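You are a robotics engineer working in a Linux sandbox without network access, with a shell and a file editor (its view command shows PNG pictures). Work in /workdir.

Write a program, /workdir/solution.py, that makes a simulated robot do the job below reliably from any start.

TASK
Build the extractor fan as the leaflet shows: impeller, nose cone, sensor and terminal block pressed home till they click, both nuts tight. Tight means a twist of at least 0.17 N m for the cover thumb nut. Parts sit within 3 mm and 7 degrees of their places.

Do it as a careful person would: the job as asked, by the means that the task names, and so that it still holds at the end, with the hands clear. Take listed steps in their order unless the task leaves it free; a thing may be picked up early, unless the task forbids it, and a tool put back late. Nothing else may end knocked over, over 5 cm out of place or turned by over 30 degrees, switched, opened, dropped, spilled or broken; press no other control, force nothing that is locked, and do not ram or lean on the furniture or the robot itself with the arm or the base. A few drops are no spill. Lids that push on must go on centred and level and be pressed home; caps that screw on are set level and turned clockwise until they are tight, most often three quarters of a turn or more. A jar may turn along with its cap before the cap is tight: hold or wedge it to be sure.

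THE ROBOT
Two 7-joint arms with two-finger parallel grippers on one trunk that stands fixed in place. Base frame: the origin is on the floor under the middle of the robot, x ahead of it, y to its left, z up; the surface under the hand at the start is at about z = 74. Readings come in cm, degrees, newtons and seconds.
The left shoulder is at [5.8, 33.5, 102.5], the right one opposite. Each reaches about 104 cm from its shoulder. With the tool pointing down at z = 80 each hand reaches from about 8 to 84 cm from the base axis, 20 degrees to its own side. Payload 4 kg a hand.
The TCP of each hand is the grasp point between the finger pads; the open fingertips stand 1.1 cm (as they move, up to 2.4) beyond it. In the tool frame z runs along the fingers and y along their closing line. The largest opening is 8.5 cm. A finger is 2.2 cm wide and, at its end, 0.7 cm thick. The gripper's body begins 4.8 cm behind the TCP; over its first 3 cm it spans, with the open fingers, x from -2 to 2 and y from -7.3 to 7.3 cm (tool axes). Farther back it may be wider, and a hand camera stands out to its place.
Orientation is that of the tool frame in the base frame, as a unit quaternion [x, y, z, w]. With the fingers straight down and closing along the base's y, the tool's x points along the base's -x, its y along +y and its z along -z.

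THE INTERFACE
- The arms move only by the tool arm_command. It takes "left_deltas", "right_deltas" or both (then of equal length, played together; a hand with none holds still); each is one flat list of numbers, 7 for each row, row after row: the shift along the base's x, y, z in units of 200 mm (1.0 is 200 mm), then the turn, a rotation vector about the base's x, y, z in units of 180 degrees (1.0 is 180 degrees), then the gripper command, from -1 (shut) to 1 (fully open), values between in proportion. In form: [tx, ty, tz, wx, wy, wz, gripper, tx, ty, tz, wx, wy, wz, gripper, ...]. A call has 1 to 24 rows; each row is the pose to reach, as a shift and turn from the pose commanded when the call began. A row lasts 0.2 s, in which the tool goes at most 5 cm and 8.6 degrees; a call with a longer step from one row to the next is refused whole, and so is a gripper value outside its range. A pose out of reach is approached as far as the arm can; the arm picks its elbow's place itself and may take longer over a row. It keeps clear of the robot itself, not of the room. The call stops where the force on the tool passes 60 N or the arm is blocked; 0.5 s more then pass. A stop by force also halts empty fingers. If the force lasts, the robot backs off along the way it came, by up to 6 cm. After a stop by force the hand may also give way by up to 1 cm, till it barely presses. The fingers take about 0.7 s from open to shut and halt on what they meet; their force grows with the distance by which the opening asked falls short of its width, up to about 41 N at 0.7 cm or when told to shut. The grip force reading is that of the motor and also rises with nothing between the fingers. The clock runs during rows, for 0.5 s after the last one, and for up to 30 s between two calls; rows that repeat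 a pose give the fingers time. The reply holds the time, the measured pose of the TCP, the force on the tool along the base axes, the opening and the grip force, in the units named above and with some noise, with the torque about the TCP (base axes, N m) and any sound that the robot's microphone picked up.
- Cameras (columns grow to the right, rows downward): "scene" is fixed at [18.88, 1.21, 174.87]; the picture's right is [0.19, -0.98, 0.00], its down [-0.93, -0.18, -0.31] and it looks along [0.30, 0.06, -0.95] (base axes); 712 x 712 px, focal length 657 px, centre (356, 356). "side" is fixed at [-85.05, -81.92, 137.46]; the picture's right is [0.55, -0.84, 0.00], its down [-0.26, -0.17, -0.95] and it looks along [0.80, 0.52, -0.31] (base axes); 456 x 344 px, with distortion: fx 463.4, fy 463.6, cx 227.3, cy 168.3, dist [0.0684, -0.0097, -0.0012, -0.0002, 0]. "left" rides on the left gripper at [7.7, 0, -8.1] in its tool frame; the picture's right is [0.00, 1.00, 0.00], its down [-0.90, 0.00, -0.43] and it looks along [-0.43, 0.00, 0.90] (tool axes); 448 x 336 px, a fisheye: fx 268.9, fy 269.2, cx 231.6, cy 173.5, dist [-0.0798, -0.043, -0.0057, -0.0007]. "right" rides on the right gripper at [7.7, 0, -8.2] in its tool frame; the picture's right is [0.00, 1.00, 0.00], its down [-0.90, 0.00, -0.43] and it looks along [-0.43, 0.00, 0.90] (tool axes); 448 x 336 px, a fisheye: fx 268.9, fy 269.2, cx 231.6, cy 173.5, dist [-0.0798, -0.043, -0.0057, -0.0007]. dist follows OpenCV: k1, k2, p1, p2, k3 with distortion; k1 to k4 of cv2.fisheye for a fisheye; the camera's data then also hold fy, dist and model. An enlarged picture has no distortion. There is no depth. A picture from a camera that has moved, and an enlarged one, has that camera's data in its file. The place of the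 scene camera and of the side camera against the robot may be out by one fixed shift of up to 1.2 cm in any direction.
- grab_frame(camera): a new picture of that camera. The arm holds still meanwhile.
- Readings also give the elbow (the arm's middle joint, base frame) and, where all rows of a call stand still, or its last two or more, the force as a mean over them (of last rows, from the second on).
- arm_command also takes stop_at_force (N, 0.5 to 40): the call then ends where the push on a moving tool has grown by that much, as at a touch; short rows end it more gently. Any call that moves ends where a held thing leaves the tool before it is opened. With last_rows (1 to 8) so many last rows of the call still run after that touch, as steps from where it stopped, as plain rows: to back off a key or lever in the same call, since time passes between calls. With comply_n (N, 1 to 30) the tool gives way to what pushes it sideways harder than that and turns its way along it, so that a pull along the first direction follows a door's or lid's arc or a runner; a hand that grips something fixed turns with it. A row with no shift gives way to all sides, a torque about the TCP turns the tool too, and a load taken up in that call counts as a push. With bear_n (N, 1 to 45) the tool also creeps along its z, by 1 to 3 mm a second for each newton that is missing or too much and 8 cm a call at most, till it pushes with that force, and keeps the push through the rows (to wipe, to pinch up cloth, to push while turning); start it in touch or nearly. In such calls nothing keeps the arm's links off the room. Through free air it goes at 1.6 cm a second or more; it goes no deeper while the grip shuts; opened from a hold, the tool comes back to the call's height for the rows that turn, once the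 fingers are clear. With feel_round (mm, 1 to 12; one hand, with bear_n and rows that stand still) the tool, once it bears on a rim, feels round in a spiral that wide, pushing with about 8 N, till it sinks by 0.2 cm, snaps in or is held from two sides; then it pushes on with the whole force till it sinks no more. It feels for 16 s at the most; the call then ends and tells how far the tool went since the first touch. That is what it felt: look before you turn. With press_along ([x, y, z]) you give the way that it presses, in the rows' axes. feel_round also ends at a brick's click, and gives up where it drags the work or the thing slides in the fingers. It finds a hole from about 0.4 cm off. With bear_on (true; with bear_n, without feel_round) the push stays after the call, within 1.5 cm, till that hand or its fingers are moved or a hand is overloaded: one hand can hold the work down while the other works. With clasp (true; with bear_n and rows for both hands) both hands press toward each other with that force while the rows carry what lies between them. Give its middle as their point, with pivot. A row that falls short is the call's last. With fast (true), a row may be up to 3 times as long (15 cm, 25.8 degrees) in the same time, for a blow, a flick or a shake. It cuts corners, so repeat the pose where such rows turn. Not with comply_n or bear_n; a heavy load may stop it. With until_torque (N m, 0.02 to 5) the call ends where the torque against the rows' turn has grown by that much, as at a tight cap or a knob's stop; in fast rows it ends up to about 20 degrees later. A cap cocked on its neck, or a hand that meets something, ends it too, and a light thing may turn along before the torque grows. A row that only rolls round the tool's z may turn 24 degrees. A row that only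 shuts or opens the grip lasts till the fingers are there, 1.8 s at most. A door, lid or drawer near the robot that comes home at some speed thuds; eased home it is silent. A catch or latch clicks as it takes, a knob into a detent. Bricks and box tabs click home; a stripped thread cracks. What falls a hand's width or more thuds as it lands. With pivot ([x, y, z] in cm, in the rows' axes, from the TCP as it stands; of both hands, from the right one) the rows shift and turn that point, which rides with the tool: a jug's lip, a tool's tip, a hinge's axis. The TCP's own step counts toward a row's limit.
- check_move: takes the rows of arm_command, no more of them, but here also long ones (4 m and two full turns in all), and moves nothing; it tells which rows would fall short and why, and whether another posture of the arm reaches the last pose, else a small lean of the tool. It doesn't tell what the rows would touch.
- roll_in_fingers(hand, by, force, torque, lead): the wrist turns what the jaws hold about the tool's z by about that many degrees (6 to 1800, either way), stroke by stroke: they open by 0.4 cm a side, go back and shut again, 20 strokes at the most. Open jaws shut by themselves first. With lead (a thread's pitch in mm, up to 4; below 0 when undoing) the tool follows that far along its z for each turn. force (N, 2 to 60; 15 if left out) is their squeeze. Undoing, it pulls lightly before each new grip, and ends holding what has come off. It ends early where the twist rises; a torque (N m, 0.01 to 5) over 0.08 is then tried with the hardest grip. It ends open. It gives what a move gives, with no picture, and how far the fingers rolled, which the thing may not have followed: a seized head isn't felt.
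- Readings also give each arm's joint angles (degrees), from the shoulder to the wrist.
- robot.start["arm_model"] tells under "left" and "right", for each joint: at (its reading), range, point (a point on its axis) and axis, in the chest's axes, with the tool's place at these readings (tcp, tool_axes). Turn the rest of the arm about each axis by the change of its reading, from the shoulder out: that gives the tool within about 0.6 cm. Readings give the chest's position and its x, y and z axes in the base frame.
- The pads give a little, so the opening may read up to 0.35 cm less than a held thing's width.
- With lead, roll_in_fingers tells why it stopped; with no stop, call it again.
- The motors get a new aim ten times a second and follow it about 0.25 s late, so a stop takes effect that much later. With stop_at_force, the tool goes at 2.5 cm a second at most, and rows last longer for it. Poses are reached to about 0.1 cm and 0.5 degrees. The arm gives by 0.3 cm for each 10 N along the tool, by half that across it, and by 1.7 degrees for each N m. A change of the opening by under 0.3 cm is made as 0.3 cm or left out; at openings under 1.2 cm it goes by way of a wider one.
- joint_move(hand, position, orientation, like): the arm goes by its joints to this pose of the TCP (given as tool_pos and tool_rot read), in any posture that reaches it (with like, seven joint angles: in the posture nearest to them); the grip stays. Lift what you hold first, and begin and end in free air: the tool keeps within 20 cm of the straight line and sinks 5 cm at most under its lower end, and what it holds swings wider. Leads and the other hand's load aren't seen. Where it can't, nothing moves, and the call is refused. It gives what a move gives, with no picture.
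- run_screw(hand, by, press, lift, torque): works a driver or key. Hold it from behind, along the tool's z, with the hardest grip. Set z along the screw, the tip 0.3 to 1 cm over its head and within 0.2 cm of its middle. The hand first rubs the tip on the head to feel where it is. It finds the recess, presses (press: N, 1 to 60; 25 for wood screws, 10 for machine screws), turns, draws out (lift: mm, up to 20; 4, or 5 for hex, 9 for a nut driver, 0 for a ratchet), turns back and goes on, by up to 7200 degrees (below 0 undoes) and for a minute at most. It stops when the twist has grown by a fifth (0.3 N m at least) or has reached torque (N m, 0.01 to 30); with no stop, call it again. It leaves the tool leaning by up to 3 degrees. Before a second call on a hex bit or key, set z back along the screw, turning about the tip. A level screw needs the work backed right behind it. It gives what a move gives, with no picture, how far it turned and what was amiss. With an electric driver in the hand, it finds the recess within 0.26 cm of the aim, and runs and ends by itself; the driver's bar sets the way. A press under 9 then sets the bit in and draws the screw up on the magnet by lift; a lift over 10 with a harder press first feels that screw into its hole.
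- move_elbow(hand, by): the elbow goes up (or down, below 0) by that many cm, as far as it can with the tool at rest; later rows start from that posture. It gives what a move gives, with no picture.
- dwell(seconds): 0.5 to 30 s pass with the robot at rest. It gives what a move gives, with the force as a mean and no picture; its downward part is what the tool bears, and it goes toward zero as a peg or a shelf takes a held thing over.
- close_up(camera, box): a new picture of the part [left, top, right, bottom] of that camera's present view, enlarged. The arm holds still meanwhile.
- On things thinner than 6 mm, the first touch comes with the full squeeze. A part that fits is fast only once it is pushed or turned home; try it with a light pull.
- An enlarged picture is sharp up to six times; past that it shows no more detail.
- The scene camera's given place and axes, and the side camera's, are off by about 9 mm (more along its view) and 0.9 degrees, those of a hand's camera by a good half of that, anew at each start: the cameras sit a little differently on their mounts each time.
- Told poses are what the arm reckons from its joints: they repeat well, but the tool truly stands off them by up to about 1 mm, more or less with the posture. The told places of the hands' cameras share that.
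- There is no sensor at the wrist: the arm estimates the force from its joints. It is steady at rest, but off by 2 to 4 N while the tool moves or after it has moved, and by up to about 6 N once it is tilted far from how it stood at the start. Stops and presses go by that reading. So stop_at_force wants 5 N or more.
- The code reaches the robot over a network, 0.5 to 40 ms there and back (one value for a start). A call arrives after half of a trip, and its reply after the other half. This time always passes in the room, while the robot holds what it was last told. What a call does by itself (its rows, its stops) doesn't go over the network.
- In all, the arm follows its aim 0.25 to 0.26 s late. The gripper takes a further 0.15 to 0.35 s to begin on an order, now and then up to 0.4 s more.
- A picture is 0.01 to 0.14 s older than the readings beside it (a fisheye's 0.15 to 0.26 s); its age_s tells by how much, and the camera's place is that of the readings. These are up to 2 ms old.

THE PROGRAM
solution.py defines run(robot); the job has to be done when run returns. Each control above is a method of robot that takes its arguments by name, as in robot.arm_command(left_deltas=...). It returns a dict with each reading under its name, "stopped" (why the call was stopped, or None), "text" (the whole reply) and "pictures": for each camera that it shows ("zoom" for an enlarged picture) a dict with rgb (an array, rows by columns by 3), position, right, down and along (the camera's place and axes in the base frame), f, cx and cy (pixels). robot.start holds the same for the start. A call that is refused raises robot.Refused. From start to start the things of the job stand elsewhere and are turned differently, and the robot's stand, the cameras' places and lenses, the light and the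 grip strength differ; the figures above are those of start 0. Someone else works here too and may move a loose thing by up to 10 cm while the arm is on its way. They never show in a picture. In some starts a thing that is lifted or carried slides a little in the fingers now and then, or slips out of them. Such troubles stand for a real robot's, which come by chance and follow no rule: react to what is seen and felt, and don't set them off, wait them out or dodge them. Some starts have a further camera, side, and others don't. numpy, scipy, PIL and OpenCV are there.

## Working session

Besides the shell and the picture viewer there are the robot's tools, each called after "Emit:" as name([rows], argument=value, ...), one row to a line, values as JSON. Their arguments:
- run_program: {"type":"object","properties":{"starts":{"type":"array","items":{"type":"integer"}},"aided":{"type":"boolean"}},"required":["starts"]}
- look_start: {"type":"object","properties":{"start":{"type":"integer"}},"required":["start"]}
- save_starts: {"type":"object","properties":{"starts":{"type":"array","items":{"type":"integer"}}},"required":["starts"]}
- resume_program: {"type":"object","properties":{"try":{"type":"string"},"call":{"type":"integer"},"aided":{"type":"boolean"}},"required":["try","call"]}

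Start 0 reads:
time: 0.0
left_tool_pos: [49.36, 22.67, 101.45]
left_tool_rot: [0.0, 1.0, 0.0, 0.0]
left_ft_force: [0.0, 0.0, 0.0]
left_ft_torque: [0.0, 0.0, 0.0]
left_opening: 8.51
left_gripper_force: 0.1
left_joint angles: [-24.6, 33.4, -63.5, 85.9, 30.1, 79.3, 139.4]
left_elbow: [26.3, 43.31, 137.9]
right_tool_pos: [44.46, -11.65, 109.58]
right_tool_rot: [0.0, 1.0, 0.0, 0.0]
right_ft_force: [0.0, 0.0, 0.0]
right_ft_torque: [0.0, 0.0, 0.0]
right_opening: 8.51
right_gripper_force: 0.0
right_joint angles: [10.9, 19.6, -26.7, 75.6, 8.7, 86.8, 143.2]
right_elbow: [19.68, -30.99, 142.19]
chest position: [-0.02, 0.0, 102.48]
chest axes: [[1.0, 0.0, 0.0], [0.0, 1.0, 0.0], [0.0, 0.0, 1.0]]
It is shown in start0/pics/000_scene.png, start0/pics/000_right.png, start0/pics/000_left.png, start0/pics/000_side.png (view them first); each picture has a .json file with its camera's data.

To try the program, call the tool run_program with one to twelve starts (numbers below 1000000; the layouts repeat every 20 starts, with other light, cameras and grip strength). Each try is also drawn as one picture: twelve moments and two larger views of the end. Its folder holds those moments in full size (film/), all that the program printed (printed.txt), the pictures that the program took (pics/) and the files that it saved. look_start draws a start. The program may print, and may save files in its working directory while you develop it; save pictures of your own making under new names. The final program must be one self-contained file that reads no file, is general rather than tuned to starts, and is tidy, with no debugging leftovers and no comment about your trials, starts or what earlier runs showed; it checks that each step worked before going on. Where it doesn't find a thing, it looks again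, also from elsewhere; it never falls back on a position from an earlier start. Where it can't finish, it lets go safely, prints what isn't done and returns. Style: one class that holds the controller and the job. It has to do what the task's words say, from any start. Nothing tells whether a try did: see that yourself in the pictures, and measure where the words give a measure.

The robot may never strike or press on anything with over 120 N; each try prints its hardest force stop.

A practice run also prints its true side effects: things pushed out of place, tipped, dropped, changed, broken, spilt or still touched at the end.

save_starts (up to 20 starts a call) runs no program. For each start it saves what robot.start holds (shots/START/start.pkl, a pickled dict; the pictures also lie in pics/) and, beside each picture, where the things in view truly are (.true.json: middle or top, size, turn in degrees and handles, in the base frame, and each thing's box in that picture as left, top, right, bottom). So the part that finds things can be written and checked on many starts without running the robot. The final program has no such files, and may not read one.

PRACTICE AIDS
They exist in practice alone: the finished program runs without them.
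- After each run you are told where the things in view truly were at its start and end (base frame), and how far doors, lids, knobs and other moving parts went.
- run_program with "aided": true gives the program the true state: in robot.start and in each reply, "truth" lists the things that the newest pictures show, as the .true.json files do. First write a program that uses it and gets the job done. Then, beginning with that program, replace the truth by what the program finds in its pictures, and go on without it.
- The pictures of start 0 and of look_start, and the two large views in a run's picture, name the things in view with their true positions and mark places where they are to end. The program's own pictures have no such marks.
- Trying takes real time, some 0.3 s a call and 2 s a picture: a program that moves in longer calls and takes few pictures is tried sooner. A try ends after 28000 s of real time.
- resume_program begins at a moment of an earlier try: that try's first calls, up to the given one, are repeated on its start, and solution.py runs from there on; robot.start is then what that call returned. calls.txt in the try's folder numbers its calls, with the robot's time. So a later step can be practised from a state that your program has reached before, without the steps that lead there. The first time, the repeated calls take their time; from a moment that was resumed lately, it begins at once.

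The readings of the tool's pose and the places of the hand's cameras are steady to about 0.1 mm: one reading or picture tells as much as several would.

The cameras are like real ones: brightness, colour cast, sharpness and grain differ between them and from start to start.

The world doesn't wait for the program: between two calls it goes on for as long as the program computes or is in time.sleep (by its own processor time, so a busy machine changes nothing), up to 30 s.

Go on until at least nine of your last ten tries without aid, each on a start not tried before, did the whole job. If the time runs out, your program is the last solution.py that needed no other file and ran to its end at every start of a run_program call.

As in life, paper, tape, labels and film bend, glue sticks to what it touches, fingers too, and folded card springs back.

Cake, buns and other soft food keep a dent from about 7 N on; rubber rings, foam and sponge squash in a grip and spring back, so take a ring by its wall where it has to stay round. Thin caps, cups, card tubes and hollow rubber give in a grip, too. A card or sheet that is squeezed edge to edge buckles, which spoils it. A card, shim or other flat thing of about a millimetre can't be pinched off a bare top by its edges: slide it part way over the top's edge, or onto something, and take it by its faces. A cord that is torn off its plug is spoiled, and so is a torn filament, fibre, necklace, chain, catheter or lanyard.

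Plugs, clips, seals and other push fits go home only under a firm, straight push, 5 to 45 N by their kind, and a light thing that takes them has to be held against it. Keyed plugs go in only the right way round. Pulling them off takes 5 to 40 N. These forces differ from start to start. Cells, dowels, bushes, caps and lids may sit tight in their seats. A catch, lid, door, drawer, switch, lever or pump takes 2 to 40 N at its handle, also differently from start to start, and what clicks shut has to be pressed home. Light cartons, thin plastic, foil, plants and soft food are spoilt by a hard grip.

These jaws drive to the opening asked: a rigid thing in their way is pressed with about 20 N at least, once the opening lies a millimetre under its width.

```bash
cd /workdir; ls -laR . | head -60; cat start0/pics/*.json; nproc; free -g; python3 -V; pip list 2>/dev/null
```

```text
.:
total 16
drwxr-xr-x  4 agent agent 4096 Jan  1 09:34 .
drwxr-xr-x 22 root  root  4096 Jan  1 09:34 ..
drwxr-xr-x  2 agent agent 4096 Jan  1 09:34 pics
drwxr-xr-x  3 agent agent 4096 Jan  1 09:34 start0

./pics:
total 8
drwxr-xr-x 2 agent agent 4096 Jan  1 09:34 .
drwxr-xr-x 4 agent agent 4096 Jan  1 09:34 ..

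./start0:
total 12
drwxr-xr-x 3 agent agent 4096 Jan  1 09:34 .
drwxr-xr-x 4 agent agent 4096 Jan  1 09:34 ..
drwxr-xr-x 2 agent agent 4096 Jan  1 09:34 pics

./start0/pics:
total 1396
drwxr-xr-x 2 agent agent   4096 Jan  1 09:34 .
drwxr-xr-x 3 agent agent   4096 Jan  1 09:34 ..
-rw-r--r-- 1 agent agent    270 Jan  1  1970 000_left.json
-rw-r--r-- 1 agent agent 218102 Jan  1  1970 000_left.png
-rw-r--r-- 1 agent agent    269 Jan  1  1970 000_right.json
-rw-r--r-- 1 agent agent 221224 Jan  1  1970 000_right.png
-rw-r--r-- 1 agent agent    194 Jan  1  1970 000_scene.json
-rw-r--r-- 1 agent agent 722158 Jan  1  1970 000_scene.png
-rw-r--r-- 1 agent agent    276 Jan  1  1970 000_side.json
-rw-r--r-- 1 agent agent 233280 Jan  1  1970 000_side.png
{"position": [41.7, 22.8, 109.6], "right": [-0.0001, 1.0, -0.0006], "down": [0.9027, 0.0003, 0.4302], "along": [0.4302, -0.0006, -0.9027], "f": 268.9, "cx": 231.6, "cy": 173.5, "fy": 269.2, "dist": [-0.0798, -0.043, -0.0057, -0.0007], "model": "fisheye", "age_s": 0.232}{"position": [36.8, -11.75, 117.68], "right": [-0.0003, 1.0, 0.0001], "down": [0.903, 0.0002, 0.4298], "along": [0.4298, 0.0001, -0.903], "f": 268.9, "cx": 231.6, "cy": 173.5, "fy": 269.2, "dist": [-0.0798, -0.043, -0.0057, -0.0007], "model": "fisheye", "age_s": 0.206}{"position": [18.88, 1.21, 174.87], "right": [0.1906, -0.9817, 0.0], "down": [-0.934, -0.1814, -0.3079], "along": [0.3022, 0.0587, -0.9514], "f": 657.0, "cx": 356.0, "cy": 356.0, "age_s": 0.025}{"position": [-85.05, -81.92, 137.46], "right": [0.547, -0.8372, 0.0], "down": [-0.259, -0.1692, -0.9509], "along": [0.7961, 0.5201, -0.3094], "f": 463.4, "cx": 227.3, "cy": 168.3, "fy": 463.6, "dist": [0.0684, -0.0097, -0.0012, -0.0002, 0], "model": "radial", "age_s": 0.039}2
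               total        used        free      shared  buff/cache   available
Mem:               3           0           3           0           0           3
Swap:              0           0           0
Python 3.13.15
```

View /workdir/start0/pics/000_scene.png

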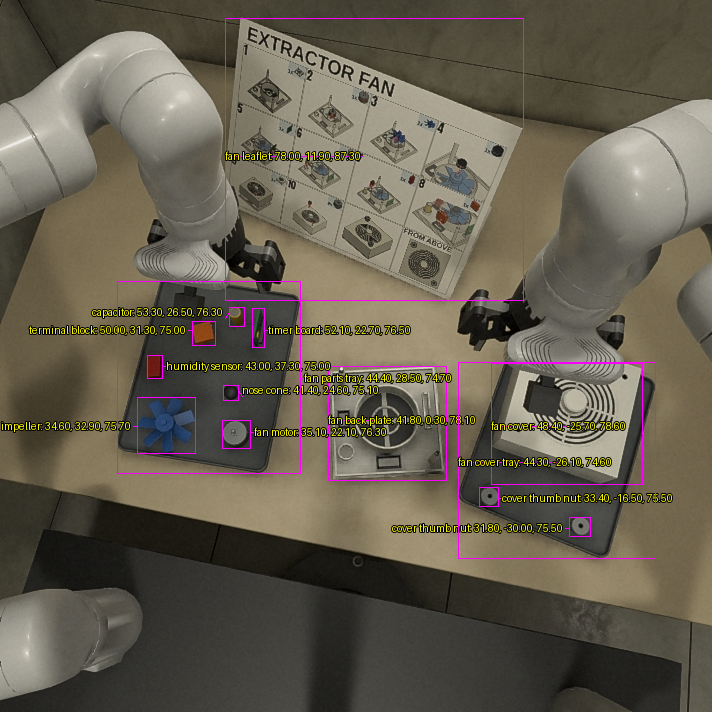

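View /workdir/start0/pics/000_right.png

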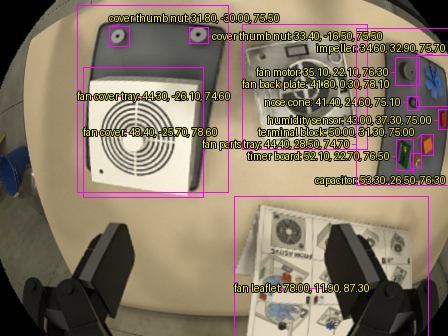

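View /workdir/start0/pics/000_left.png

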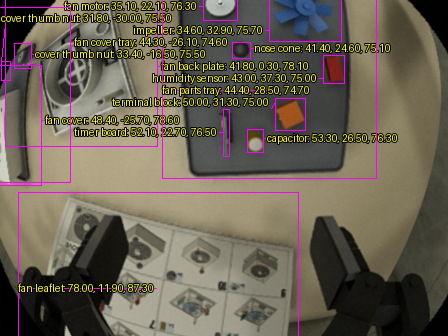

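View /workdir/start0/pics/000_side.png

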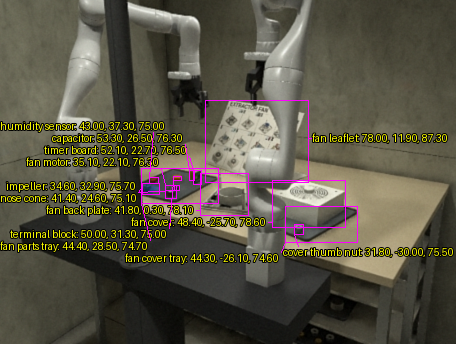

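Emit:
save_starts(starts=[0,1,2,3,4,5,6,7,8,9,10,11,12,13,14,15,16,17,18,19])

```text
shots/0: start.pkl, pics/000_scene.true.json, pics/000_right.true.json, pics/000_left.true.json, pics/000_side.true.json
shots/1: start.pkl, pics/000_scene.true.json, pics/000_right.true.json, pics/000_left.true.json, pics/000_side.true.json
shots/2: start.pkl, pics/000_scene.true.json, pics/000_right.true.json, pics/000_left.true.json, pics/000_side.true.json
shots/3: start.pkl, pics/000_scene.true.json, pics/000_right.true.json, pics/000_left.true.json, pics/000_side.true.json
shots/4: start.pkl, pics/000_scene.true.json, pics/000_right.true.json, pics/000_left.true.json, pics/000_side.true.json
shots/5: start.pkl, pics/000_scene.true.json, pics/000_right.true.json, pics/000_left.true.json, pics/000_side.true.json
shots/6: start.pkl, pics/000_scene.true.json, pics/000_right.true.json, pics/000_left.true.json, pics/000_side.true.json
shots/7: start.pkl, pics/000_scene.true.json, pics/000_right.true.json, pics/000_left.true.json, pics/000_side.true.json
shots/8: start.pkl, pics/000_scene.true.json, pics/000_right.true.json, pics/000_left.true.json, pics/000_side.true.json
shots/9: start.pkl, pics/000_scene.true.json, pics/000_right.true.json, pics/000_left.true.json, pics/000_side.true.json
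shots/10: start.pkl, pics/000_scene.true.json, pics/000_right.true.json, pics/000_left.true.json, pics/000_side.true.json
shots/11: start.pkl, pics/000_scene.true.json, pics/000_right.true.json, pics/000_left.true.json, pics/000_side.true.json
shots/12: start.pkl, pics/000_scene.true.json, pics/000_right.true.json, pics/000_left.true.json, pics/000_side.true.json
shots/13: start.pkl, pics/000_scene.true.json, pics/000_right.true.json, pics/000_left.true.json, pics/000_side.true.json
shots/14: start.pkl, pics/000_scene.true.json, pics/000_right.true.json, pics/000_left.true.json, pics/000_side.true.json
shots/15: start.pkl, pics/000_scene.true.json, pics/000_right.true.json, pics/000_left.true.json, pics/000_side.true.json
shots/16: start.pkl, pics/000_scene.true.json, pics/000_right.true.json, pics/000_left.true.json, pics/000_side.true.json
shots/17: start.pkl, pics/000_scene.true.json, pics/000_right.true.json, pics/000_left.true.json, pics/000_side.true.json
shots/18: start.pkl, pics/000_scene.true.json, pics/000_right.true.json, pics/000_left.true.json, pics/000_side.true.json
shots/19: start.pkl, pics/000_scene.true.json, pics/000_right.true.json, pics/000_left.true.json, pics/000_side.true.json
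```

```bash
cd /workdir; ls -R shots | head -40; cat shots/0/pics/*scene.true.json; python3 -c "
import pickle
d=pickle.load(open('shots/0/start.pkl','rb'))
for k,v in d.items():
    if k!='pictures': print(k,':',v)
for k,v in d['pictures'].items():
    print(k,{a:(b if a!='rgb' else b.shape) for a,b in v.items()})
"; python3 -c "
import cv2,scipy,numpy,PIL;print(cv2.__version__,scipy.__version__,numpy.__version__,PIL.__version__)"; python3 -c "import matplotlib"; python3 -c "import sklearn"; python3 -c "import torch"; which gcc g++
```

```text
shots:
0
1
10
11
12
13
14
15
16
17
18
19
2
3
4
5
6
7
8
9

shots/0:
pics
start.pkl

shots/0/pics:
000_left.json
000_left.png
000_left.true.json
000_right.json
000_right.png
000_right.true.json
000_scene.json
000_scene.png
000_scene.true.json
000_side.json
000_side.png
000_side.true.json

{"time_s": 0.0, "things": [{"name": "fan back plate", "centre": [41.8, 0.3, 78.1], "size": [17.0, 17.0, 8.3], "yaw": -76.0, "tilt": 0, "foot_top_z": [74.0, 82.3], "box": [328, 366, 446, 480]}, {"name": "fan motor", "centre": [35.1, 22.1, 76.3], "size": [3.8, 3.8, 3.8], "yaw": -88.0, "tilt": 0, "foot_top_z": [74.4, 78.2], "box": [222, 420, 250, 448]}, {"name": "timer board", "centre": [52.1, 22.7, 76.5], "size": [0.7, 5.0, 4.2], "yaw": -88.0, "tilt": 0, "foot_top_z": [74.4, 78.6], "box": [252, 308, 264, 347]}, {"name": "capacitor", "centre": [53.3, 26.5, 76.3], "size": [1.8, 1.8, 3.8], "yaw": 18.0, "tilt": 0, "foot_top_z": [74.4, 78.2], "box": [229, 307, 244, 326]}, {"name": "fan cover", "centre": [48.4, -25.7, 78.6], "size": [17.0, 17.0, 8.4], "yaw": 172.0, "tilt": 0, "foot_top_z": [74.4, 82.8], "box": [491, 363, 642, 484]}, {"name": "impeller", "centre": [34.6, 32.9, 75.7], "size": [8.4, 8.6, 2.7], "yaw": -161.0, "tilt": 0, "foot_top_z": [74.4,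 77.1], "box": [137, 397, 195, 453]}, {"name": "nose cone", "centre": [41.4, 24.6, 75.1], "size": [2.2, 2.2, 1.5], "yaw": 37.0, "tilt": 0, "foot_top_z": [74.4, 75.9], "box": [223, 385, 238, 400]}, {"name": "humidity sensor", "centre": [43.0, 37.3, 75.0], "size": [1.2, 2.0, 3.4], "yaw": -102.0, "tilt": 90, "foot_top_z": [74.4, 75.6], "box": [147, 355, 162, 378]}, {"name": "terminal block", "centre": [50.0, 31.3, 75.0], "size": [3.0, 1.2, 3.0], "yaw": 28.0, "tilt": 90, "foot_top_z": [74.4, 75.6], "box": [192, 321, 215, 345]}, {"name": "cover thumb nut", "centre": [33.4, -16.5, 75.5], "size": [2.5, 2.5, 2.2], "yaw": -1.0, "tilt": 0, "foot_top_z": [74.4, 76.6], "box": [479, 487, 498, 506]}, {"name": "cover thumb nut", "centre": [31.8, -30.0, 75.5], "size": [2.5, 2.5, 2.2], "yaw": -60.0, "tilt": 0, "foot_top_z": [74.4, 76.6], "box": [569, 517, 590, 536]}, {"name": "fan parts tray", "centre": [44.4, 28.5, 74.7], "size": [23.0, 29.0, 1.4], "yaw": -88.0, "tilt": 0, "foot_top_z": [74.0, 75.4], "box": [117, 281, 300, 473]}, {"name": "fan leaflet", "centre": [78.0, 11.9, 87.3], "size": [42.0, 19.3, 26.5], "yaw": -104.0, "tilt": 0, "foot_top_z": [74.0, 100.5], "box": [225, 18, 523, 300]}, {"name": "fan cover tray", "centre": [44.3, -26.1, 74.6], "size": [23.0, 29.0, 1.3], "yaw": -101.0, "tilt": 0, "foot_top_z": [74.0, 75.3], "box": [458, 362, 655, 558]}]}stopped : None
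text : time: 0.0
left_tool_pos: [49.36, 22.67, 101.45]
left_tool_rot: [0.0, 1.0, 0.0, 0.0]
left_ft_force: [0.0, 0.0, 0.0]
left_ft_torque: [0.0, 0.0, 0.0]
left_opening: 8.51
left_gripper_force: 0.1
left_joint angles: [-24.6, 33.4, -63.5, 85.9, 30.1, 79.3, 139.4]
left_elbow: [26.3, 43.31, 137.9]
right_tool_pos: [44.46, -11.65, 109.58]
right_tool_rot: [0.0, 1.0, 0.0, 0.0]
right_ft_force: [0.0, 0.0, 0.0]
right_ft_torque: [0.0, 0.0, 0.0]
right_opening: 8.51
right_gripper_force: 0.0
right_joint angles: [10.9, 19.6, -26.7, 75.6, 8.7, 86.8, 143.2]
right_elbow: [19.68, -30.99, 142.19]
chest position: [-0.02, 0.0, 102.48]
chest axes: [[1.0, 0.0, 0.0], [0.0, 1.0, 0.0], [0.0, 0.0, 1.0]]
time : 0.0
left_tool_pos : [49.36, 22.67, 101.45]
left_tool_rot : [0.0, 1.0, 0.0, 0.0]
left_ft_force : [0.0, 0.0, 0.0]
left_ft_torque : [0.0, 0.0, 0.0]
left_opening : 8.51
left_gripper_force : 0.1
left_joint angles : [-24.6, 33.4, -63.5, 85.9, 30.1, 79.3, 139.4]
left_elbow : [26.3, 43.31, 137.9]
right_tool_pos : [44.46, -11.65, 109.58]
right_tool_rot : [0.0, 1.0, 0.0, 0.0]
right_ft_force : [0.0, 0.0, 0.0]
right_ft_torque : [0.0, 0.0, 0.0]
right_opening : 8.51
right_gripper_force : 0.0
right_joint angles : [10.9, 19.6, -26.7, 75.6, 8.7, 86.8, 143.2]
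right_elbow : [19.68, -30.99, 142.19]
chest position : [-0.02, 0.0, 102.48]
chest axes : [[1.0, 0.0, 0.0], [0.0, 1.0, 0.0], [0.0, 0.0, 1.0]]
arm_model : {'left': {'at': [-24.65, 33.42, -63.47, 85.9, 30.1, 79.28, 139.39], 'range': [[-175.0, 175.0], [-126.0, 126.0], [-175.0, 175.0], [2.0, 145.0], [-175.0, 175.0], [-117.0, 117.0], [-175.0, 175.0]], 'point': [[6.0, 33.0, -12.84], [5.78, 33.49, 0.0], [16.04, 38.9, 17.56], [26.26, 43.28, 35.43], [41.49, 29.49, 31.87], [49.38, 22.7, 29.91], [49.38, 22.68, 13.16]], 'axis': [[0.0, 0.0, -1.0], [-0.417, 0.9089, 0.0], [0.5007, 0.2297, 0.8346], [0.4924, 0.7174, -0.4928], [0.7459, -0.6396, -0.1857], [0.6509, 0.7591, -0.0001], [0.0001, -0.0002, -1.0]], 'slides': [False, False, False, False, False, False, False], 'tcp': [49.38, 22.68, -1.04], 'tool_axes': [[-1.0, 0.0001, -0.0001], [0.0001, 1.0, -0.0002], [0.0001, -0.0002, -1.0]]}, 'right': {'at': [10.88, 19.6, -26.73, 75.63, 8.68, 86.77, 143.25], 'range': [[-175.0, 175.0], [-126.0, 126.0], [-175.0, 175.0], [2.0, 145.0], [-175.0, 175.0], [-117.0, 117.0], [-175.0, 175.0]], 'point': [[6.0, -33.0, -12.84], [6.1, -33.53, 0.0], [13.15, -32.82, 19.82], [19.71, -30.98, 39.73], [36.01, -18.02, 38.65], [44.47, -11.68, 38.05], [44.46, -11.66, 21.31]], 'axis': [[0.0, 0.0, 1.0], [-0.1888, 0.982, 0.0], [-0.3294, -0.0633, -0.942], [-0.5847, 0.7971, 0.1509], [-0.7999, -0.5974, 0.0565], [-0.5984, 0.8012, 0.0002], [0.0002, -0.0001, 1.0]], 'slides': [False, False, False, False, False, False, False], 'tcp': [44.46, -11.66, 7.1], 'tool_axes': [[-1.0, -0.0001, 0.0002], [-0.0001, 1.0, 0.0001], [-0.0002, 0.0001, -1.0]]}}
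scene {'position': array([ 18.88,   1.21, 174.87]), 'right': array([ 0.1906, -0.9817,  0.    ]), 'down': array([-0.934 , -0.1814, -0.3079]), 'along': array([ 0.3022,  0.0587, -0.9514]), 'f': 657.0, 'cx': 356.0, 'cy': 356.0, 'age_s': 0.025, 'rgb': (712, 712, 3)}
right {'position': array([ 36.8 , -11.75, 117.68]), 'right': array([-3.e-04,  1.e+00,  1.e-04]), 'down': array([9.030e-01, 2.000e-04, 4.298e-01]), 'along': array([ 4.298e-01,  1.000e-04, -9.030e-01]), 'f': 268.9, 'cx': 231.6, 'cy': 173.5, 'fy': 269.2, 'dist': array([-0.0798, -0.043 , -0.0057, -0.0007]), 'model': 'fisheye', 'age_s': 0.206, 'rgb': (336, 448, 3)}
left {'position': array([ 41.7,  22.8, 109.6]), 'right': array([-1.e-04,  1.e+00, -6.e-04]), 'down': array([9.027e-01, 3.000e-04, 4.302e-01]), 'along': array([ 4.302e-01, -6.000e-04, -9.027e-01]), 'f': 268.9, 'cx': 231.6, 'cy': 173.5, 'fy': 269.2, 'dist': array([-0.0798, -0.043 , -0.0057, -0.0007]), 'model': 'fisheye', 'age_s': 0.232, 'rgb': (336, 448, 3)}
side {'position': array([-85.05, -81.92, 137.46]), 'right': array([ 0.547 , -0.8372,  0.    ]), 'down': array([-0.259 , -0.1692, -0.9509]), 'along': array([ 0.7961,  0.5201, -0.3094]), 'f': 463.4, 'cx': 227.3, 'cy': 168.3, 'fy': 463.6, 'dist': array([ 0.0684, -0.0097, -0.0012, -0.0002,  0.    ]), 'model': 'radial', 'age_s': 0.039, 'rgb': (344, 456, 3)}
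4.12.0 1.16.1 2.3.5 12.3.0Traceback (most recent call last):
  File "<string>", line 1, in <module>
    import matplotlib
ModuleNotFoundError: No module named 'matplotlib'
Traceback (most recent call last):
  File "<string>", line 1, in <module>
    import sklearn
ModuleNotFoundError: No module named 'sklearn'
Traceback (most recent call last):
  File "<string>", line 1, in <module>
    import torch
ModuleNotFoundError: No module named 'torch'
which: no gcc in (/usr/local/sbin:/usr/local/bin:/usr/sbin:/usr/bin:/sbin:/bin)
which: no g++ in (/usr/local/sbin:/usr/local/bin:/usr/sbin:/usr/bin:/sbin:/bin)
```

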